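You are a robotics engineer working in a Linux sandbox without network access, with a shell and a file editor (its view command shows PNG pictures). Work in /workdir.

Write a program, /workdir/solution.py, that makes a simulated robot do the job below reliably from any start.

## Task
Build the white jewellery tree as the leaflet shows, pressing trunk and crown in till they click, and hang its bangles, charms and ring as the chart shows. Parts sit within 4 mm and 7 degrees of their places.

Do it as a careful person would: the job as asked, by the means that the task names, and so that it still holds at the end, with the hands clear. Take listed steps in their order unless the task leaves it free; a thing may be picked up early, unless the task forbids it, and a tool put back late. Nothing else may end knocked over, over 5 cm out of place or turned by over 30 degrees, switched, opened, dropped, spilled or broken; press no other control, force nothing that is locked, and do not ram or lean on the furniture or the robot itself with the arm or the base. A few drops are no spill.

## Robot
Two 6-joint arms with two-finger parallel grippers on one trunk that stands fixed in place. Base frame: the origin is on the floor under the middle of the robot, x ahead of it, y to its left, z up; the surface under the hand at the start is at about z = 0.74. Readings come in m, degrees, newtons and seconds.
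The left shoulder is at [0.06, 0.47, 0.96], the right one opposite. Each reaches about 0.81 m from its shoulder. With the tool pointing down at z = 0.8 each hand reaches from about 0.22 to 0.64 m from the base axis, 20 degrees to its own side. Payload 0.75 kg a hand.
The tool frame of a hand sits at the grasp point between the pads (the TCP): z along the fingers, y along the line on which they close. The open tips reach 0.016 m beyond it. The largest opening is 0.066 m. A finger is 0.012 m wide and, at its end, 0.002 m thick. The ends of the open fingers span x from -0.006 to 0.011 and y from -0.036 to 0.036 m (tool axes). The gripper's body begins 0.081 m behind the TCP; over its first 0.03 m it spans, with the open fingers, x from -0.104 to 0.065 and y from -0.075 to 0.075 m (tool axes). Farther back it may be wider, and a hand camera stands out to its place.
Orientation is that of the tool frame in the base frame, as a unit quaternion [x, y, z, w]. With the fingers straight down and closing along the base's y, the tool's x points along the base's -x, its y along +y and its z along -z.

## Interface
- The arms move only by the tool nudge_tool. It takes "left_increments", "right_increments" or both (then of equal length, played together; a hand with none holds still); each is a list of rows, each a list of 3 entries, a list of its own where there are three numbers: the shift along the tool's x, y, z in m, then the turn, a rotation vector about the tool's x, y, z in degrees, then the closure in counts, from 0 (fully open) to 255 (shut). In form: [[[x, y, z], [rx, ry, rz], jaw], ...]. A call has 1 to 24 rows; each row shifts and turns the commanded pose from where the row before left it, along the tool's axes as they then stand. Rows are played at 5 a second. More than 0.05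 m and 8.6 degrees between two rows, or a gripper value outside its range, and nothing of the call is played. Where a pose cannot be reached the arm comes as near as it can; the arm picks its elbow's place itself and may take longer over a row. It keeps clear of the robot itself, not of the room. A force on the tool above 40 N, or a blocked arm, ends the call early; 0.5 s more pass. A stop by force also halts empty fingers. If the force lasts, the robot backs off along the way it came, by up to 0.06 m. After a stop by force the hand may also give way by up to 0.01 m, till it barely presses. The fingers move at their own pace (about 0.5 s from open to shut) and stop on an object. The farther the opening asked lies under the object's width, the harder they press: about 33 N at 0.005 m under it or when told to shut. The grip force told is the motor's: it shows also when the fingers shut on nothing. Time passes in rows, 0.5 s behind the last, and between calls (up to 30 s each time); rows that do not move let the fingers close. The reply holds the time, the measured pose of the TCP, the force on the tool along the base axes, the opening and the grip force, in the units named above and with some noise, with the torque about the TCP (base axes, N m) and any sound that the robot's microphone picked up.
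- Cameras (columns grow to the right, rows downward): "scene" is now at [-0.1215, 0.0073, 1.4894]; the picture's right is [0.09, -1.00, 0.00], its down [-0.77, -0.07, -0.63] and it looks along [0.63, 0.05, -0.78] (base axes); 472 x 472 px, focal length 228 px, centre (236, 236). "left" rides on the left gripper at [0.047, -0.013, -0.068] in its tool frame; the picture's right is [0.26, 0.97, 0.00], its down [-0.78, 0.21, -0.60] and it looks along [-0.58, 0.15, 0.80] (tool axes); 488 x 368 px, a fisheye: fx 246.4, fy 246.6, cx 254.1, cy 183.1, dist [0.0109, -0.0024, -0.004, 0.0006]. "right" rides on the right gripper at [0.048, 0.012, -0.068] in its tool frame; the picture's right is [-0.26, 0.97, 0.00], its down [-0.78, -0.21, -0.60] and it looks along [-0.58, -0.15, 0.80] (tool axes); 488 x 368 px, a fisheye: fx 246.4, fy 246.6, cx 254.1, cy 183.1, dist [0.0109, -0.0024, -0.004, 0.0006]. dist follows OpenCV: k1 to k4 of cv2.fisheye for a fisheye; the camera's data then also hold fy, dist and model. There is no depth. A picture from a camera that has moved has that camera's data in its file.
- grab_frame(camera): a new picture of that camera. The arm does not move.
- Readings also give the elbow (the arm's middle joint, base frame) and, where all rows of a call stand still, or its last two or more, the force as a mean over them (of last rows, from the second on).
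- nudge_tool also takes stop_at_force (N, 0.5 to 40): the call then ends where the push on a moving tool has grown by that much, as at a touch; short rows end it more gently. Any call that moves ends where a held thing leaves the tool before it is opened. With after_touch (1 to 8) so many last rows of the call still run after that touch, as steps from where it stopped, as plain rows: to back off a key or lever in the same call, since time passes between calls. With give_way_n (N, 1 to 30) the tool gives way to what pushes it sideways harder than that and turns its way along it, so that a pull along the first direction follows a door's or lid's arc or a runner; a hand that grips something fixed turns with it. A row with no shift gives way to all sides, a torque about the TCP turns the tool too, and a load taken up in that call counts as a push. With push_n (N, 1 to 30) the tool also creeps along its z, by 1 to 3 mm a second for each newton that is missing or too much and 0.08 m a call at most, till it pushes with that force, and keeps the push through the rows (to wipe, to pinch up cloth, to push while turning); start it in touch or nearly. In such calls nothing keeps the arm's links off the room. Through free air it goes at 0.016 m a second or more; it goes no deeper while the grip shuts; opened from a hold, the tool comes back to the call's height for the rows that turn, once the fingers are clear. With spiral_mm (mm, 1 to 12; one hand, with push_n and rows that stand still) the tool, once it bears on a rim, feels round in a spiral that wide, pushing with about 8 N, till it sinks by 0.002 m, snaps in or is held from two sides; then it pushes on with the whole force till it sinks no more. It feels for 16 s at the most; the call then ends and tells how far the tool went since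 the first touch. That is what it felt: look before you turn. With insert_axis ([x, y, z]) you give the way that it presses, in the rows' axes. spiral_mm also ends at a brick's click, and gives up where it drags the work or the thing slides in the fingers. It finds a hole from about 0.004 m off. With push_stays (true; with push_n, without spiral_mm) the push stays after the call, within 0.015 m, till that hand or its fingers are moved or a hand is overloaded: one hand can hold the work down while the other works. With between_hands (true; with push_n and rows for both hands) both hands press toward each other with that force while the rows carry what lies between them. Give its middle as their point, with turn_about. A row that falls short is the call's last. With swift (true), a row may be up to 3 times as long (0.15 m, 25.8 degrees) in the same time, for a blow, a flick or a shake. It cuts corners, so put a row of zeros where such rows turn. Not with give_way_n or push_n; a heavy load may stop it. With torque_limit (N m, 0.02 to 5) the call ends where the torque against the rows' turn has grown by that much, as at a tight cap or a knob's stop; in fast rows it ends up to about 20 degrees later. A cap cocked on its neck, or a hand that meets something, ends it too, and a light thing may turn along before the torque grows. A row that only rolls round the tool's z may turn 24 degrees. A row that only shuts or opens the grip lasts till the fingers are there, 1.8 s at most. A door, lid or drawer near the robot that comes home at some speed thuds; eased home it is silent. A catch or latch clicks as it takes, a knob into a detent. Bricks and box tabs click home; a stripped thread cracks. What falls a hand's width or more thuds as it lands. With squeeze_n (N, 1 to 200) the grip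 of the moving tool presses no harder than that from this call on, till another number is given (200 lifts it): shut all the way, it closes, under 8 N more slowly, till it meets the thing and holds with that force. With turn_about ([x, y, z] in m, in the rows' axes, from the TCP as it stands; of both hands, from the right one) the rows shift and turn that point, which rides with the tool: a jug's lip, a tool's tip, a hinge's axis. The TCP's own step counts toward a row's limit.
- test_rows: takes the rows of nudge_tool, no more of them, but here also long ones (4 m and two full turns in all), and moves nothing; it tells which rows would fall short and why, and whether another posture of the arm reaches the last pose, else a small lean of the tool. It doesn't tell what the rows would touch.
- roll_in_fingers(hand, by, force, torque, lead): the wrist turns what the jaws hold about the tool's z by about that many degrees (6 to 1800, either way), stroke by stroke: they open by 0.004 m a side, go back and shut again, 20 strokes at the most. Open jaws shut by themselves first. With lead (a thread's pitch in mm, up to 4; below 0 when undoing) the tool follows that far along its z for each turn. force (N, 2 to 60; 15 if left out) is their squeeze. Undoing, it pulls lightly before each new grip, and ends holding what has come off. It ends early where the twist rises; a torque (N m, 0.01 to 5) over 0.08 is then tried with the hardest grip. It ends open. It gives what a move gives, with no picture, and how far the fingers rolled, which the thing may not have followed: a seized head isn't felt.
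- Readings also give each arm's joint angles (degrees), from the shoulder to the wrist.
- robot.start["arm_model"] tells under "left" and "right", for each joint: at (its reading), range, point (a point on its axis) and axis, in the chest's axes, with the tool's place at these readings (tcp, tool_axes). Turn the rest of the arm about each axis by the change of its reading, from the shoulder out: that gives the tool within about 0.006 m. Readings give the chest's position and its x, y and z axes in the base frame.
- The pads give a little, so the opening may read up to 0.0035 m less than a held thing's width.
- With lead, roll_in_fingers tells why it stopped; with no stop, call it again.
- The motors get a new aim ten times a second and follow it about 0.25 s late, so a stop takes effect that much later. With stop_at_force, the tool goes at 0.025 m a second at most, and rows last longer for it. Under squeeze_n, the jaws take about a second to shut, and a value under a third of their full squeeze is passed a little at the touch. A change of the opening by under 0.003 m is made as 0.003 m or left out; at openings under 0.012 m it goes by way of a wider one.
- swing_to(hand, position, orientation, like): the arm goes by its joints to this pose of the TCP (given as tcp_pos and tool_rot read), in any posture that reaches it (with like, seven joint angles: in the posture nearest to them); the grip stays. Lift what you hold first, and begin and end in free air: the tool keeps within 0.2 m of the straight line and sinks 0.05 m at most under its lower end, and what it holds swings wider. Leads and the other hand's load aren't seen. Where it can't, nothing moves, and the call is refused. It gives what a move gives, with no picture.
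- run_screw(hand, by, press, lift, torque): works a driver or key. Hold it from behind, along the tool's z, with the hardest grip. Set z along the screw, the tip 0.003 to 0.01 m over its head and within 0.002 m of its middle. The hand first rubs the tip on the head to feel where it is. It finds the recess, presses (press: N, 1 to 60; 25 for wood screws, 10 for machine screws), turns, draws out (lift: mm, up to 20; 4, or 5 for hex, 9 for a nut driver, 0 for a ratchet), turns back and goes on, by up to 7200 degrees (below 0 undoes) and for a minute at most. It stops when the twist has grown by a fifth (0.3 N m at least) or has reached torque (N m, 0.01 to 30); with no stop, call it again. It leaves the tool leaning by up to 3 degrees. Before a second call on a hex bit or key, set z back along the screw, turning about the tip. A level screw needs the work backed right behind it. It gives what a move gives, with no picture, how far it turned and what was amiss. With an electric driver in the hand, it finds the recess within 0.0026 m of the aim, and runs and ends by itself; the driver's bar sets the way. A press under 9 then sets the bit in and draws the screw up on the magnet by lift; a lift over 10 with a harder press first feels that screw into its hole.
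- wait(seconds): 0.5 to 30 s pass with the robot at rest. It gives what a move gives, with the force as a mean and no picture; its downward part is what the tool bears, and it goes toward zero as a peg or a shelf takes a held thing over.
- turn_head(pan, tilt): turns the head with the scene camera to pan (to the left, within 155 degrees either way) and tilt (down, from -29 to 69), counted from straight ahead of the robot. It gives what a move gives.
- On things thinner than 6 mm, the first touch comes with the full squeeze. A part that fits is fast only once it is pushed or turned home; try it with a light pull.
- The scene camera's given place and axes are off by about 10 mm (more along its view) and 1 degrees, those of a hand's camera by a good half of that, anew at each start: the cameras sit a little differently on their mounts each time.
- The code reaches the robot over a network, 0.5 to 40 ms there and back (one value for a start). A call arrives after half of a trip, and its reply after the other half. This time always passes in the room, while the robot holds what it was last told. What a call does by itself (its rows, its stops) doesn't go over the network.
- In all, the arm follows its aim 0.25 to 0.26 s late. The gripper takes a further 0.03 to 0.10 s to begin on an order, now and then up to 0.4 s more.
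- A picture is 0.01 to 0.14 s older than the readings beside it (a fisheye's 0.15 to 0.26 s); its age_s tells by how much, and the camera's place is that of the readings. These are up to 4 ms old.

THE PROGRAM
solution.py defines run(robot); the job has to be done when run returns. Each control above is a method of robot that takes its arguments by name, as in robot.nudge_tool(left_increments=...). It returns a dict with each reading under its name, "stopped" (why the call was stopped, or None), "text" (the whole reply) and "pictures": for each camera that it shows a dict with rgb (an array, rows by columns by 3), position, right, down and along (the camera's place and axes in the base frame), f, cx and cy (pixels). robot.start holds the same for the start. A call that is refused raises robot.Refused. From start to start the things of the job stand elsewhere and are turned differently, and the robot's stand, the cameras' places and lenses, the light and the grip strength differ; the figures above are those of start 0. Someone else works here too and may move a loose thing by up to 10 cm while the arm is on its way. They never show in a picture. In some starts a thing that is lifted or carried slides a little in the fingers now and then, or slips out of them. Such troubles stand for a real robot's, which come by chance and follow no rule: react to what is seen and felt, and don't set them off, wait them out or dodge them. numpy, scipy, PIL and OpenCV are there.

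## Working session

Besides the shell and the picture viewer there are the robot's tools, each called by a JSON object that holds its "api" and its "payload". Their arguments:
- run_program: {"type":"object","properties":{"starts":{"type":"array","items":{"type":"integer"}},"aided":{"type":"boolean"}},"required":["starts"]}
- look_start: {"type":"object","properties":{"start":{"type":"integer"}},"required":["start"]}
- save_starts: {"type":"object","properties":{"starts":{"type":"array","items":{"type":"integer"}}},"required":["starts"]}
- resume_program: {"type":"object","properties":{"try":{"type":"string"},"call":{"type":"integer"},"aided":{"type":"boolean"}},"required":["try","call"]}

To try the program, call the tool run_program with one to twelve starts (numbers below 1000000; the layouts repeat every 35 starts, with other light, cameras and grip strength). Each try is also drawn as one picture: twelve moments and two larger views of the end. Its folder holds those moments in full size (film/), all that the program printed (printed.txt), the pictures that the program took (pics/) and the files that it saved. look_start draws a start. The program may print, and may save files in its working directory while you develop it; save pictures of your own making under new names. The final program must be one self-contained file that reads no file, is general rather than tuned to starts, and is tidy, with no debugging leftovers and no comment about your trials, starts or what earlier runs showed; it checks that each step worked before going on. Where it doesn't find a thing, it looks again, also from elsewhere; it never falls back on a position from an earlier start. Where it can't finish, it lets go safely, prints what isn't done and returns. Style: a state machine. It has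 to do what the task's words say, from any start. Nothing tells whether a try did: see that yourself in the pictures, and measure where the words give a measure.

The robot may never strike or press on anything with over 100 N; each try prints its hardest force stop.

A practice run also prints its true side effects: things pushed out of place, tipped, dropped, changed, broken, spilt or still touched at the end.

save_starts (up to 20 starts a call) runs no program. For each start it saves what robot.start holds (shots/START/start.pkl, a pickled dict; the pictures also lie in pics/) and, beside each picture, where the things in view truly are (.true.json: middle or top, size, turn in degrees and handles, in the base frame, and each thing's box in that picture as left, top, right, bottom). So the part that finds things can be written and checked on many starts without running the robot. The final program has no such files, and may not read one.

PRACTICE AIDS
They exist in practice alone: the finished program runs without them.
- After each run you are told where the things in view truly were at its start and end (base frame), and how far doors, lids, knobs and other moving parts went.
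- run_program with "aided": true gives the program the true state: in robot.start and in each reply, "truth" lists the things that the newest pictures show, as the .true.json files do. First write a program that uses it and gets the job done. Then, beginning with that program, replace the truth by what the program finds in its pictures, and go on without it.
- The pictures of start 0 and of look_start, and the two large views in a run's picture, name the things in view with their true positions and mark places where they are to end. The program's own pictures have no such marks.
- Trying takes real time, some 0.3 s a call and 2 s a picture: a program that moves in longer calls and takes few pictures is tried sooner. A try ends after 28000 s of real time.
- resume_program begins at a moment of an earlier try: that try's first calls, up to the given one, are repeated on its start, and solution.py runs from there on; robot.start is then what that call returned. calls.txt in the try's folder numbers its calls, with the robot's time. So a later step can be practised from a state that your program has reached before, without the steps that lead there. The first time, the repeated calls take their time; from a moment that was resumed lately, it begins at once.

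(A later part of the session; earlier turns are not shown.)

```bash
cd /workdir && cat src/parts.py
```

```text
# ------------------------------------------------------ the kit (sizes in mm)

TABLE = 0.74

# Length, radius, turn of the arms, half sides of the peg and of the socket; long to short.
TRUNKS = ((89.8, 11.0, 24, (4.3, 5.9), (4.12, 5.63)),
          (75.3, 10.27, -26, (3.7, 5.3), (3.59, 4.91)),
          (60.0, 9.5, 22, (3.2, 4.7), (3.06, 4.26)))
CUP_REACH, CUP_DROP, CROWN_TURN, PEG = 38, 15.5, -31, 14.5
# Each bough's stem, and how far out its dip lies; all boughs are alike from their dips on.
BOUGHS = ((((0, 11.7, 23.1), (0, 31.9, 27.9), (0, 55.6, 29.3)), 79.5),
          (((0, 11.1, 22.4), (0, 24.5, 27.6), (0, 38.1, 29.7)), 61.1),
          (((0, 6.9, 18.0), (0, 18.5, 28.0), (0, 22.4, 29.4)), 45.3))
DIP_HEIGHT = 26.2
BOUGH_END = ((0, -14.4, 0), (0, 14.4, 0), (0, 28.0, 9.1), (-1.8, 36.5, 17.0), (-2.0, 42.7, 24.0), (-1.3, 49.5, 33.0))
TWIGS = (((0.8, 26.1, 7.1), (5.8, 43.4, 9.0), (7.2, 50.6, 12.2)),
         ((-1.2, -53.7, 3.2), (-2.5, -48.7, 11.7), (-4.5, -46.4, 25.5)))
CROWN_ARM = ((0, 31.7), (10.4, 48.1), (18.3, 56.7), (29.7, 64.5), (39.9, 61.9), (56.8, 62.2), (68.5, 71.1), (76.6, 81.0))
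CROWN_TWIG = ((2.3, -0.6, 72.7), (-8.7, 4.8, 89.2), (-11.7, 6.7, 99.3))
HEART = ((3.1, -16.4), (9.4, -16.5), (14.0, -19.5), (15.0, -24.7), (12.9, -29.4), (0, -42.0))
SQUARE = ((6.2, -16.8), (13.3, -16.8), (13.3, -43.2), (0, -43.2))
# Place and half side of the wooden holders for the trunks, the crown and the spur.
HOLDERS = ((-115, 130, 15.7), (-115, 20, 15.0), (-115, -85, 14.6), (-105, -205, 14.0), (125, 160, 14.0))
HOLDER_TOP, MAT_TOP = 26.2, 11
FOOT_PLACE = (55.3, 0, 32.6)
# Width and height of the leaflet and of the chart, and the way that they lean.
SIGNS, SIGN_UP = ((421, 299), (241, 181)), unit([0.5, 0, 0.866])


def tray_shape():
    shape = Shape(WOOD, 5)
    shape.box(0, 0, 160, 370, 0, MAT_TOP)
    shape.outline((0, 0, MAT_TOP), 152.9, 363.0, outward=-1)
    for x, y, half in HOLDERS:
        shape.block(x, y, half, half, MAT_TOP, HOLDER_TOP)
    shape.block(2.6, 215.3, 130.6, 13.0, MAT_TOP, 26.5)
    shape.block(28.4, -267, 33.6, 65.8, MAT_TOP, 22.2)
    shape.block(120.4, -267, 33.4, 65.8, MAT_TOP, 22.0)
    shape.block(-61.8, -322.6, 21.3, 31.2, MAT_TOP, 32.5)
    return shape


def surroundings_shape():
    """The walls, and the stretch of the table where other things stand."""
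    shape = Shape()
    shape.box(0, -900, 1500, 190, -700, 1500)
    shape.box(560, 0, 190, 1500, -700, 1500)
    shape.box(80, 850, 300, 400, 0, 70)
    return shape


def stand_shape():
    shape = Shape()
    shape.box(-125, 0, 305, 800, 0, 845)
    shape.box(-200, 0, 200, 250, 0, 1700)
    return shape


def sign_shape(width, height):
    shape = Shape(WHITE, 6)
    back, _, top = rise = height * SIGN_UP
    for side in (1, -1):
        shape.line(side * width / 2 * EY, side * width / 2 * EY + rise, side * EY)
        shape.line((side > 0) * rise - width / 2 * EY, (side > 0) * rise + width / 2 * EY, side * SIGN_UP)
    for s in np.arange(6) / 6:
        shape.box((1 + s) * back / 2 + 10, 0, (1 - s) * back / 2 + 10, width / 2 + 5, s * top, (s + 1 / 6) * top)
    return shape


def foot_shape():
    shape = Shape(WHITE, 3)
    shape.block(-15, 0, 60.3, 102.7, -22, 0, sides=False)
    shape.outline((0, 0, 0), 4.78, 6.41, outward=-1)
    shape.outline((-55, 0, 0), 3.65, 3.65, outward=-1)
    return shape


def trunk_shape(length, radius, turn, peg, socket):
    shape = Shape()
    shape.drum(0, length, radius, radius - 0.38)
    shape.outline((0, 0, length), *socket, outward=-1)
    shape.peg(*peg, PEG)
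    for side in (1, -1):
        out = side * rot(EZ * rad(turn))[:, 1]
        cup, bend = CUP_REACH * out + (length - CUP_DROP) * EZ, 24.5 * out + (length - 43.3) * EZ
        shape.rod(cup, cup - 19 * EZ, 8.1, flat_ends=True)
        shape.rod(cup - 19 * EZ, cup - 24.2 * EZ, 8.1, 4.9)
        shape.circle(cup, 8.1, EZ)
        shape.outline(cup, 3.55, 3.55, turn, -1)
        shape.rod((length - 51.5) * EZ, bend, 4.92)
        shape.rod(bend, cup - 21.3 * EZ, 4.92)
    return shape


def crown_shape():
    shape = Shape()
    shape.rod((0, 0, 0), (0, 0, 31.7), 8.65, 8.37, flat_ends=True)
    shape.circle(np.zeros(3), 8.65)
    shape.ball((0, 0, 31.7), 8.37)
    shape.limb(np.outer((31.7, 60, 85, 108.5), EZ), 4.02, 3.6, 2.63, 2.53)
    shape.peg(2.9, 4.1, PEG)
    for turn in (CROWN_TURN, CROWN_TURN + 180):
        side = yawed((0, 0, 0), turn)
        shape.limb(apply(side, np.insert(CROWN_ARM, 0, 0, axis=1)), 3.95, 2.57, 2.03)
        shape.limb(apply(side, CROWN_TWIG), 1.77)
    return shape


def bough_shape(spine, twigs):
    shape = Shape()
    shape.rod((0, 0, 0), spine[0], 7.75, 7.12, flat_ends=True)
    shape.circle(np.zeros(3), 7.75)
    shape.ball(spine[0], 7.12)
    shape.peg(3.27, 3.27, PEG)
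    shape.limb(spine, 6.0, 3.93, 3.8, 3.45, 2.95, 3.14, 2.87, 2.69, 2.25, 2.46)
    for twig in twigs:
        shape.limb(twig, 1.62, 1.82)
    return shape


def spur_shape():
    shape = Shape()
    shape.drum(0, 7.3, 11.5, 11.5)
    shape.beads = np.zeros((0, 4))
    shape.fill(7.7 * compass(12) + 3.65 * EZ, 4.1)
    shape.limb(np.outer((7.3, 30, 43.3), EZ), 6.93, 6.25, 3.7)
    shape.peg(3.27, 3.27, PEG)
    return shape


def band_shape(colour, *size):
    shape = Shape(colour)
    shape.band(*size)
    return shape


def charm_shape(metal, plate):
    shape = band_shape(metal, 15.7, 13.8, 3.6)
    shape.box(0, -25, 10, 7, -2, 2)
    outline = np.array(plate + tuple((-x, y) for x, y in plate[-2::-1]))
    for a, b in itertools.pairwise(np.insert(outline, 2, 0, axis=1)):
        shape.fill(0.88 * np.linspace(a, b, 2 + int(norm(b - a) / 5))[1:] - 3.5 * EY, 2.2)
        for face in (EZ, -EZ):
            shape.line(a + 2.2 * face, b + 2.2 * face, unit(cross(EZ, b - a)), face, ANY, rim=True)
    shape.fill(grid((-5, 0, 5), (-23, -28, -33), [0]), 2.2)
    return shape


# ------------------------------------------------------------------- grasps

# The tool's pose in the part's frame, and the middle and the axis of the stretch that is pinched.
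GRASP = np.dtype([("T", float, (4, 4)), ("width", float), ("cost", float), ("centre", float, 3), ("axis", float, 3)])


def pinches(centre, closing, toward, tilts, width, cost, depths=(8, 4)):
    """Tool poses that close along a direction on a place (mm), tilted about that direction."""
    tilt, side, depth = grid(rad(tilts), (1, -1), depths).T[..., None]
    y, z = side * closing, np.cos(tilt) * toward + np.sin(tilt) * cross(closing, toward)
    x = cross(y, z)
    grasps = np.zeros(len(x), GRASP)
    place = np.divide(centre, 1e3) - PAD_MIDDLE * x - (FINGER_TIP - depth / 1e3) * z
    grasps["T"][:, :3], grasps["T"][:, 3, 3] = np.stack([x, y, z, place], -1), 1
    grasps["width"], grasps["cost"] = width / 1e3, cost + 1.5 * (depth[:, 0] != depths[0])
    grasps["centre"] = np.divide(centre, 1e3)
    return grasps


def round_pinches(centre, axis, up, width, cost, depths=(8, 4), step=15):
    """Grasps across a round stretch, from all sides; some of them close exactly level."""
    level = unit(cross(axis, up + [0, 2e-3, 3e-3]))
    tilts = [tilt for tilt in np.arange(-165, 166, step) if abs(tilt) >= 15]
    grasps = np.concatenate([pinches(centre, rot(axis * turn) @ level, -axis, tilts, width, cost, depths)
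                             for turn in rad(np.arange(0, 180, step))])
    grasps["axis"] = axis
    return grasps


def jiggled(grasps, count):
    """Many grasps near each given one: tilted a little, and turned about and shifted along a round stretch."""
    grasps = np.repeat(grasps, count)
    T, (tilt, turn, shift) = grasps["T"], random.uniform(-1, 1, (3, len(grasps), 1))
    R = (Rotation.from_rotvec(rad(8) * turn * grasps["axis"]) * Rotation.from_rotvec(rad(9) * tilt * T[:, :3, 1])).as_matrix()
    T[:, :3] = R @ shifted(T, -grasps["centre"])[:, :3]
    T[:, :3, 3] += grasps["centre"] + 0.003 * shift * grasps["axis"]
    return grasps


def rim_pinches(radius, width, cost, depths):
    """Grasps on both faces of a ring's rim."""
    return np.concatenate([pinches(radius * out, EZ, -out, (-40, -20, 0, 20, 40), width, cost, depths)
                           for out in compass(24)])


def wall_pinches(radius, wall, cost):
    """Grasps on the inside and outside of a band's wall."""
    return np.concatenate([pinches(radius * out + 2 * end, out, -end, (-45, -20, 0, 20, 45), wall, cost, (5,))
                           for out in compass(24) for end in (EZ, -EZ)])


def turns_about_z(count, overturned=False):
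    turns = [yawed((0, 0, 0), 360 * k / count) for k in range(count)]
    return np.array(turns + [T @ pose(R=rot(np.pi * EX)) for T in turns] * overturned)


def mm(*values):
    return np.array(values, float) / 1e3


def mat_places(height):
    return [pose(place / 1e3) for place in grid((-130, -60), range(-270, 140, 40), [MAT_TOP + height])]


class Part(Node):
    """A loose part: how it may be gripped, where the kit keeps it and where it has to go.

    The seat is its pose on its support, at home or at a stopover on the tray; the way is the
    list of offsets from there (in the support's axes) through which it is brought in.
    """

    symmetries, skews, skew_cost = turns_about_z(1), (0,), 0
    peg, slack, least_share = 0.0, 0.001, 0.3
    has_catch = hides_turn = False

    def __init__(self, name, shape, slot, support, seat, way):
        super().__init__(np.eye(4), shape)
        self.name, self.slot, self.way = name, slot, np.array(way)
        self.support, self.seat = self.home = support, seat
        self.found = self.placed = False
        self.times_given_up = 0

    @property
    def goal(self):
        return self.support.T @ self.seat

    @property
    def homeward(self):
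        return self.support is self.home[0]

    @property
    def clicks(self):
        return self.has_catch and self.homeward

    def stopovers(self):
        """Poses on the tray in which it can wait for its turn, and the dislike of each."""
        return [(self.slot, 0)] * bool(self.peg)

    def endings(self):
        """The turns against its seat in which the part may be left, and the dislike of each."""
        turns = np.array([pose(R=rot(rad(skew) * EY)) @ self.symmetries for skew in self.skews])
        return turns.reshape(-1, 4, 4), np.repeat(np.square(self.skews) * self.skew_cost, len(self.symmetries))

    @property
    def stands(self):
        """Whether its peg points down, as it does in a socket."""
        return bool(self.peg and self.T[2, 2] > 0.99)

    def telling_sights(self):
        """The lines, in its own frame, along which a second camera best sees how it is held."""
        return unit([(0, 0.87, -0.5), (0, -0.87, -0.5)]) @ self.local[:3, :3]

    def presume_in_slot(self, tray):
        """Place the part where the kit keeps it; says whether the kit has such a place."""
        if self.slot is not None:
            self.doubt(1, 2).parent, self.local = tray, self.slot
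        return self.slot is not None

    def sits(self):
        """Whether it was seen in its place."""
        distance, angle = gap(self.T, self.nearest_turn(self.goal))
        return distance < 0.0035 and (angle < 6 or self.hides_turn) if self.peg else distance < 0.012

    def nearest_turn(self, T):
        """The one of the equivalent forms of a pose that is nearest to the part's own."""
        forms = T @ self.symmetries
        return forms[np.einsum("nij,ij->n", forms[:, :3, :3], self.T[:3, :3]).argmax()]


class Trunk(Part):
    symmetries = turns_about_z(2)
    peg, has_catch = PEG / 1e3, True

    def __init__(self, name, size, support, height):
        self.length, self.radius, self.turn = TRUNKS[size][:3]
        super().__init__(name, trunk_shape(*TRUNKS[size]), pose(mm(*HOLDERS[size][:2], HOLDER_TOP)),
                         support, pose(mm(0, 0, height)), [mm(0, 0, 26), mm(0, 0, 0)])

    def grasps(self, up):
        out = CUP_REACH * rot(EZ * rad(self.turn))[:, 1]
        return np.concatenate([round_pinches(z * EZ, EZ, up, 2 * self.radius, 0) for z in np.linspace(14, self.length - 9, 4)]
                              + [round_pinches(z * EZ, EZ, up, 2 * self.radius, 3, (4,)) for z in (4, self.length - 4)]
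                              + [round_pinches(side * out + (self.length - CUP_DROP - 8) * EZ, EZ, up, 16.2, 2, (4,))
                                 for side in (1, -1)])


class Crown(Part):
    symmetries = turns_about_z(2)
    peg, has_catch = PEG / 1e3, True

    def __init__(self, support):
        super().__init__("crown", crown_shape(), pose(mm(*HOLDERS[3][:2], HOLDER_TOP)),
                         support, pose(mm(0, 0, support.length)), [mm(0, 0, 26), mm(0, 0, 0)])

    def grasps(self, up):
        out = rot(EZ * rad(CROWN_TURN))[:, 1]
        return np.concatenate([round_pinches(z * EZ, EZ, up, width, cost)
                               for z, width, cost in ((13, 16.8, 0), (23, 16.8, 0), (60, 7, 3))]
                              + [round_pinches(r * out + 62 * EZ, out, up, 5.5, 5) for r in (-48, 48)])


class Bough(Part):
    peg = PEG / 1e3

    def __init__(self, name, size, rank, support, side):
        stem, reach = BOUGHS[size]
        self.dip = np.array([0, reach, DIP_HEIGHT])
        self.spine = np.vstack([12 * EZ, stem, self.dip + BOUGH_END])
        cup = yawed(mm(0, 0, support.length - CUP_DROP), support.turn + 90 * (1 + SIDE[side]))
        super().__init__(name, bough_shape(self.spine, [self.dip + twig for twig in TWIGS[:2 - size]]),
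                         pose(mm(-115.4 + 47.2 * rank, 215.8, 27.6), rot(-rad(3.3) * EX)),
                         support, cup @ pose(mm(0, CUP_REACH, 0)), [mm(0, 0, 24), mm(0, 0, 0)])

    def grasps(self, up):
        grasps = [round_pinches(9 * EZ, EZ, up, 14.8, 0, (6, 3), step=7.5)]
        for y, width, cost, step in ((11, 8, 1, 7.5), (18, 7.6, 1, 15), (25, 7.4, 1, 15), (33, 7.0, 1, 15),
                                     (self.dip[1] - 7, 6.2, 1, 15), (self.dip[1] + 7, 6.2, 1, 15), (self.dip[1] + 39, 5, 2, 15)):
            a, b = np.transpose([np.interp([y - 2, y + 2], self.spine[:, 1], values) for values in self.spine.T])
            grasps.append(round_pinches((a + b) / 2, unit(b - a), up, width, cost, (5,), step))
        return np.concatenate(grasps)


class Spur(Part):
    symmetries = turns_about_z(4)
    peg, hides_turn = PEG / 1e3, True

    def __init__(self, foot):
        super().__init__("spur", spur_shape(), pose(mm(*HOLDERS[4][:2], HOLDER_TOP)),
                         foot, pose(mm(-55, 0, 0)), [mm(0, 0, 24), mm(0, 0, 0)])

    def grasps(self, up):
        return np.concatenate([round_pinches(z * EZ, EZ, up, width, cost)
                               for z, width, cost in ((4, 23, 3), (18, 13.4, 1), (23, 13, 0), (29, 12.5, 0), (37, 10, 2))])

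    def telling_sights(self):
        return unit(0.7 * compass(12) + EZ)

    def stopovers(self):
        return [(pose(mm(x, y, HOLDER_TOP)), 0) for x, y, _ in HOLDERS[:3] + HOLDERS[4:]] + [(T, 8) for T in mat_places(PEG)]


class Ring(Part):
    symmetries, least_share = turns_about_z(24, overturned=True), 0.19

    def __init__(self, spur):
        super().__init__("green ring", band_shape(GREEN, 12.2, 9.25, 9.2), None, spur, pose(mm(0, 0, 12.3)),
                         [mm(0, 0, 52), mm(0, 0, 28), mm(0, 0, 5)])

    def grasps(self, up):
        return np.concatenate([round_pinches(z * EZ, EZ, up, 25, 0, (6, 4)) for z in (-4, 0, 4)]
                              + [rim_pinches(11, 10, 2, (4,))])

    def stopovers(self):
        return [(T, 0) for T in mat_places(4.6)]


class Bangle(Part):
    symmetries, skews, skew_cost = turns_about_z(24, overturned=True), (0, -15, 15, -30, 30), 0.015
    slack, least_share = 0.004, 0.19

    def __init__(self, name, colour, slot, bough):
        upright = rot(np.pi / 2 * EX)
        super().__init__(name, band_shape(colour, 32.26, 29.54, 11.1), pose(mm(*slot, 43), upright),
                         bough, pose((bough.dip - 26.3 * EZ) / 1e3, upright),
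                         [mm(2, 76, 49), mm(2, 44, 47), mm(0, 0, 20), mm(0, 0, 3)])

    def grasps(self, up):
        return np.concatenate([rim_pinches(31, 12, 0, (6,)), wall_pinches(31, 3.2, 1.5)])


class Charm(Part):
    symmetries = np.array([np.eye(4), pose(R=rot(np.pi * EY))])
    skews, skew_cost, slack = (0, -15, 15, -30, 30, -45, 45), 0.005, 0.002

    def __init__(self, name, metal, plate, slot, crown, side):
        arm, upright = yawed((0, 0, 0), CROWN_TURN + 90 * (1 + SIDE[side])), rot(np.pi / 2 * EX)
        super().__init__(name, charm_shape(metal, plate), pose(mm(*slot, 54.5), upright),
                         crown, arm @ pose(mm(0, 48.5, 51), upright),
                         apply(arm, [mm(0, 44, 31), mm(0, 27, 28), mm(0, 13, 15), mm(0, 0, 8), mm(0, 0, 2)]))

    def grasps(self, up):
        return np.concatenate([rim_pinches(14.7, 4.4, 0.5, (6, 4)),
                               pinches((0, -30, 0), EZ, EY, range(-120, 121, 15), 4.4, 0, (3,))]
                              + [pinches((0, -25, 0), EX, face, (-6, 0, 6), 29, 5, (0.9,)) for face in (EZ, -EZ)])


def kit(foot):
    """All the parts in the leaflet's order, each bound for its place on the chart."""
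    sizes, trunks = ("long", "medium", "short"), []
    for size, word in enumerate(sizes):
        trunks.append(Trunk(word + " trunk", size, *((trunks[-1], trunks[-1].length) if trunks else (foot, 0))))
    crown, spur = Crown(trunks[-1]), Spur(foot)
    boughs = {(word, side): Bough(f"{word} {side} bough", size, 2 * size + k, trunks[size], side)
              for size, word in enumerate(sizes) for k, side in enumerate(("right", "left"))}
    bangles = [Bangle(name + " bangle", colour, slot, boughs[place]) for name, colour, slot, place in (
        ("teal", TEAL, (120, -267), ("long", "left")), ("purple", PURPLE, (120, -215), ("long", "right")),
        ("yellow", YELLOW, (28, -215), ("medium", "left")), ("red", RED, (120, -319), ("medium", "right")),
        ("orange", ORANGE, (28, -319), ("short", "left")), ("blue", BLUE, (28, -267), ("short", "right")))]
    charms = [Charm("square charm", SILVER, SQUARE, (-62, -345), crown, "left"),
              Charm("heart charm", GOLD, HEART, (-62, -300), crown, "right")]
    return trunks + [crown] + list(boughs.values()) + [spur, Ring(spur)] + bangles + charms
```

```bash
cd /workdir; cat src/vision.py
```

```text
# ---------------------------------------------------------------- pictures

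HUES = {GOLD: (41, 9, 0.5), RED: (353, 9, 0.55), ORANGE: (18, 7, 0.62), YELLOW: (46, 9, 0.58),
        GREEN: (130, 22, 0.35), TEAL: (176, 14, 0.4), BLUE: (214, 12, 0.52), PURPLE: (316, 22, 0.3)}


def likeness(rgb, material, tint=0.0):
    """How much white-balanced colours look like a material (0 to 1); white may have a warm tint."""
    if material == ANY:
        return np.ones(rgb.shape[:-1], np.float32)
    r, g, b = np.moveaxis(rgb + 6, -1, 0)
    value = (r + g + b) / 3 - 6
    if material == LIGHT:
        return ramp(value, 85, 120)
    if material in HUES:
        hue, spread, least = HUES[material]
        hsv = cv2.cvtColor(np.float32(rgb + 2).reshape(-1, 1, 3), cv2.COLOR_RGB2HSV).reshape(rgb.shape)
        return (ramp(np.abs((hsv[..., 0] - hue + 180) % 360 - 180), 1.6 * spread, 0.8 * spread)
                * ramp(hsv[..., 1], least - 0.1, least + 0.05) * ramp(hsv[..., 2], 15, 35))
    warmth, plain = np.log(r / b), ramp(np.abs(np.log(g * g / (r * b))), 0.3, 0.15)
    if material == WOOD:
        return plain * ramp(warmth, 0.12, 0.3)
    if material == SILVER:
        return plain * ramp(warmth, 0.5, 0.3) * ramp(warmth, -0.25, -0.1)
    return plain * ramp(warmth - tint, 0.30, 0.17) * ramp(warmth, -0.2, -0.08) * ramp(value, 35, 60)


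def sample_image(image, uv):
    shape = uv.shape[:-1]
    flat = uv.reshape(-1, 2).astype(np.float32)
    width = 512
    padded = np.zeros((len(flat) // width + 1) * width * 2, np.float32).reshape(-1, 2)
    padded[:len(flat)] = flat
    got = cv2.remap(image, padded.reshape(-1, width, 2), None, cv2.INTER_LINEAR,
                    borderMode=cv2.BORDER_REPLICATE)
    return got.reshape((-1,) + image.shape[2:])[:len(flat)].reshape(shape + image.shape[2:])


class View:
    """One picture, its lens and the frame of its camera."""

    def __init__(self, picture, node=None, balance=(1, 1, 1)):
        self.raw = np.asarray(picture["rgb"], np.uint8)
        self.focal = np.array([picture["f"], picture.get("fy", picture["f"])], float)
        self.centre = np.array([picture["cx"], picture["cy"]], float) - 0.5
        self.dist = np.array(picture["dist"], float) if picture.get("model") == "fisheye" else None
        self.told = pose(picture["position"], frame(picture["along"], picture["right"]))
        self.node = node or Node(self.told)
        self.size = np.array(self.raw.shape[1::-1])
        self.clear = np.zeros(self.raw.shape[:2], np.uint8)
        self.clear[2:-2, 2:-2] = 1
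        if self.dist is not None:
            v, u = np.indices(self.clear.shape)
            self.clear[np.hypot(u - self.centre[0], v - self.centre[1]) > 1.02 * self.focal[0]] = 0
        self.depth = 9 * np.float32(self.clear)
        self.set_balance(balance)

    def set_balance(self, balance):
        self.balance = balance
        self.rgb = cv2.GaussianBlur(np.float32(self.raw), (0, 0), 0.6) * np.float32(balance)
        self._oriented = {}

    @property
    def eye(self):
        return self.node.T[:3, 3]

    def cover(self, corners):
        """Note that the convex hull of some points of the robot blocks the view."""
        local = apply(inv(self.node.T), corners)
        a, b = np.triu_indices(len(local), 1)
        s = np.linspace(0, 1, 9)[:, None, None]
        local = (local[a] + s * (local[b] - local[a])).reshape(-1, 3)
        local = local[local[:, 2] > 0.1 * norm(local, axis=1)]
        if len(local) > 2:
            rim = unit(local[cv2.convexHull(np.float32(local[:, :2] / local[:, 2:]), returnPoints=False)[:, 0]])
            rim = np.swapaxes(rim + s * (np.roll(rim, -1, 0) - rim), 0, 1).reshape(-1, 3)
            mask, polygon = np.zeros_like(self.clear), [np.int32(np.rint(self.pixels(rim)))]
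            cv2.polylines(cv2.fillPoly(mask, polygon, 1), polygon, True, 1, 5)
            self.depth[mask > 0] = np.minimum(self.depth[mask > 0], np.median(norm(local, axis=1)) - 0.03)

    def pixels(self, local):
        """Picture places of points given in the camera's frame."""
        if self.dist is None:
            return local[..., :2] / np.maximum(local[..., 2:], 1e-3) * self.focal + self.centre
        r = np.hypot(local[..., 0], local[..., 1]) + 1e-12
        a = np.arctan2(r, local[..., 2])
        s, k = np.minimum(a * a, 1.7), self.dist
        bent = a * (1 + s * (k[0] + s * (k[1] + s * (k[2] + s * k[3]))))
        return local[..., :2] * (bent / r)[..., None] * self.focal + self.centre

    def project(self, points):
        return self.pixels(apply(inv(self.node.T), points))

    def cells(self, uv):
        """Row and column indices of picture places, held within the picture."""
        at = np.clip(np.rint(uv), 0, self.size - 1).astype(np.intp)
        return at[..., 1], at[..., 0]

    def shows(self, uv, distance):
        """Whether the view is free of the robot at these places, as far as a distance."""
        return self.depth[self.cells(uv)] > distance

    def sees(self, points, farthest):
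        distance = norm(points - self.eye, axis=-1)
        return self.shows(self.project(points), distance) & (distance < farthest)

    def oriented(self, blur):
        """Nearness to an edge (0 to 255), for each of eight directions of its normal."""
        if blur not in self._oriented:
            level = np.log(self.rgb + 25)
            gx, gy = cv2.Sobel(level, -1, 1, 0) / 8, cv2.Sobel(level, -1, 0, 1) / 8
            maps = []
            for turn in np.arange(8) * np.pi / 8:
                c, s = np.float32(np.cos(turn)), np.float32(np.sin(turn))
                across, along = gx * c + gy * s, gy * c - gx * s
                e = np.maximum(np.sqrt(dot(across, across)) - 1.5 * np.sqrt(dot(along, along)) - 0.01, 0)
                e = e / (e + 0.08) * (self.depth > 0.1)
                if blur > 1:
                    e = cv2.dilate(e, np.ones((3, 3), np.uint8), iterations=int(blur) // 2)
                maps.append(cv2.GaussianBlur(e, (0, 0), 0.6 * blur))
            self._oriented[blur] = np.uint8(255 * np.array(maps) + 0.5)
        return self._oriented[blur]


class Outline:
    """The samples of one body's outline that one view should show."""

    def __init__(self, view, body, occluders):
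        self.view, self.body = view, body
        camera = view.node.T
        relative = inv(camera) @ body.T
        rows, R = body.shape.samples, relative[:3, :3].T
        centre, tangent, radius = apply(relative, rows[:, 0:3]), rows[:, 3:6] @ R, rows[:, 12]
        aside = cross(tangent, centre)
        reach = norm(aside, axis=1) + 1e-9
        aside /= reach[:, None]
        sine = np.clip(np.abs(radius) / reach, 0, 0.9)
        point = (centre + aside * (radius * np.sqrt(1 - sine ** 2))[:, None]
                 + cross(tangent, aside) * (np.abs(radius) * sine)[:, None])
        out = rows[:, 6:9] @ R + aside * np.sign(radius)[:, None]
        uv, distance = view.pixels(point), norm(point, axis=1)
        facing = dot(rows[:, 9:12] @ R, point) / distance
        keep = (view.shows(uv, distance) & (point[:, 2] > 0.005) & (sine < 0.8)
                & np.where(rows[:, 15], facing * dot(out, point) < 0, facing <= -0.1 * norm(rows[:, 9:12], axis=1)))
        if keep.any():
            keep[keep] = ~hidden(camera[:3, 3], apply(camera, point[keep]), occluders)
        rows, point, tangent, out = rows[keep], point[keep], tangent[keep], out[keep]
        self.index, self.uv, self.distance = np.flatnonzero(keep), uv[keep], distance[keep]
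        self.points = apply(camera, point)
        slope = (view.pixels(point[:, None] + 1e-6 * np.eye(3)) - self.uv[:, None]) / 1e-6
        run = np.einsum("ni,nij->nj", tangent, slope)
        self.normal = unit(run[:, ::-1] * [1, -1])
        self.normal *= np.where(np.einsum("ni,nij,nj->n", out, slope, self.normal) < 0, -1, 1)[:, None]
        self.gradient = np.einsum("nij,nj->ni", slope, self.normal) @ camera[:3, :3].T
        self.weight = np.minimum(norm(run, axis=1) * rows[:, 13] / 5, 1)
        self.material = rows[:, 14].astype(int)

    def find_edges(self, reach, most=4):
        """Offsets (px) and merits of the likeliest edges along each sample's normal."""
        view, steps = self.view, np.arange(-reach - 1.5, reach + 1.6, 0.5)
        line = self.uv[:, None] + steps[:, None] * self.normal[:, None]
        beside = (self.normal[:, ::-1] * [1, -1])[:, None]
        colour = sample_image(view.rgb, np.array([line - beside, line, line + beside])).mean(0)
        change = norm(colour[:, 2:] - colour[:, :-2], axis=2)
        before, here, after = change[:, :-2], change[:, 1:-1], change[:, 2:]
        contrast = np.maximum(here - 1.5, 0) / (colour[:, 2:-2].mean(2) + 25)
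        inside, fitting = colour[:, np.maximum(np.arange(len(steps) - 4) - 1, 0)], np.zeros_like(here)
        for material in np.unique(self.material):
            fitting[self.material == material] = likeness(inside[self.material == material], material, 0.1)
        peak = (here >= before) & (here > after) & view.shows(line[:, 2:-2], self.distance[:, None])
        merit = peak * contrast ** 2 / (contrast ** 2 + 0.07 ** 2) * (0.15 + 0.85 * fitting)
        place = steps[2:-2] + 0.25 * (before - after) / np.minimum(before - 2 * here + after, -1e-6)
        best = np.argsort(-merit, axis=1)[:, :most]
        self.merit = np.take_along_axis(merit, best, 1)
        self.offset = np.clip(np.take_along_axis(place, best, 1), -reach - 2, reach + 2)
        return self

    def slopes(self, node):
        """How the samples move along their normals as the node moves in its own axes."""
        sign = (node in self.body.lineage()) - (node in self.view.node.lineage())
        if not sign:
            return np.zeros((len(self.uv), 6))
        T = node.T
        return sign * np.hstack([self.gradient @ T[:3, :3],
                                 cross(self.points - T[:3, 3], self.gradient) @ T[:3, :3]])

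    def support(self, within=1.0):
        """For each sample, how well an edge bears it out (0 to 1)."""
        return (self.merit * np.exp(-0.5 * (self.offset / within) ** 2)).max(1)


def assign(offset, merit, moved, spread):
    """Soft choice among each sample's edges: the offset aimed at and the trust in it."""
    share = merit * np.exp(-0.5 * ((offset - moved[:, None]) / spread) ** 2)
    total = share.sum(1)
    return (share * offset).sum(1) / (total + 1e-9), total / (total + 0.15)


def fit(pairs, free, occluders, reaches, start=None, noise=0.7):
    """Move the free nodes till the outlines of (view, body) pairs lie on edges.

    Each node's pose and covariance at the call are its prior; the first may start a
    step away from there. Gives the outlines at the end and the nodes' joint covariance.
    """
    priors = [inv(node.local) for node in free]
    if start is not None:
        free[0].local = free[0].local @ untwist(start)
    stiffness = np.zeros((6 * len(free),) * 2)
    for k, node in enumerate(free):
        stiffness[6 * k:6 * k + 6, 6 * k:6 * k + 6] = np.linalg.inv(node.cov)
    outlines, normal = [], stiffness
    for reach in reaches:
        outlines = [o.find_edges(reach) for o in (Outline(v, b, occluders) for v, b in pairs) if len(o.uv)]
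        if not outlines:
            break
        J = np.vstack([np.hstack([o.slopes(node) for node in free]) for o in outlines])
        offset, merit = np.vstack([o.offset for o in outlines]), np.vstack([o.merit for o in outlines])
        weight = np.concatenate([o.weight for o in outlines])
        pull = stiffness @ np.concatenate([twist(p @ node.local) for p, node in zip(priors, free)])
        step = np.zeros(6 * len(free))
        for spread in np.geomspace(reach / 2, max(0.5, reach / 6), 8):
            aim, trust = assign(offset, merit, J @ step, spread)
            w = weight * trust / max(noise, 0.7 * spread) ** 2
            normal = (J.T * w) @ J + stiffness
            step = np.linalg.solve(normal, J.T @ (w * aim) - pull)
        for k, node in enumerate(free):
            node.local = node.local @ untwist(step[6 * k:])
        for o, moved in zip(outlines, np.split(J @ step, np.cumsum([len(o.uv) for o in outlines]))):
            o.offset -= moved[:, None]
            o.uv = o.uv + moved[:, None] * o.normal
    return outlines, np.linalg.inv(normal)


def agreement(outlines, body=None, view=None):
    """The share of the outlines that edges bear out, and their weight."""
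    chosen = [o for o in outlines if body in (None, o.body) and view in (None, o.view)]
    total = sum(o.weight.sum() for o in chosen)
    return sum((o.weight * o.support()).sum() for o in chosen) / (total + 1e-6), total


def direction_bins(normal):
    return np.rint(np.arctan2(normal[..., 1], normal[..., 0]) * 8 / np.pi).astype(np.intp) % 8


def search(outlines, node, steps, blur):
    """Edge scores of the outlines for each of many small steps of one node."""
    score = np.zeros(len(steps))
    for o in outlines:
        sign = (node in o.body.lineage()) - (node in o.view.node.lineage())
        if not sign or not len(o.uv):
            continue
        every = max(1, len(o.uv) // 150)
        local = apply(inv(node.T), o.points[::every])
        moved = local + sign * (steps[:, None, :3] + cross(steps[:, None, 3:], local[None]))
        cells = o.view.cells(o.view.pixels(apply(inv(o.view.node.T) @ node.T, moved)))
        score += every * o.view.oriented(blur)[(direction_bins(o.normal[::every]),) + cells] @ o.weight[::every]
    return score
```

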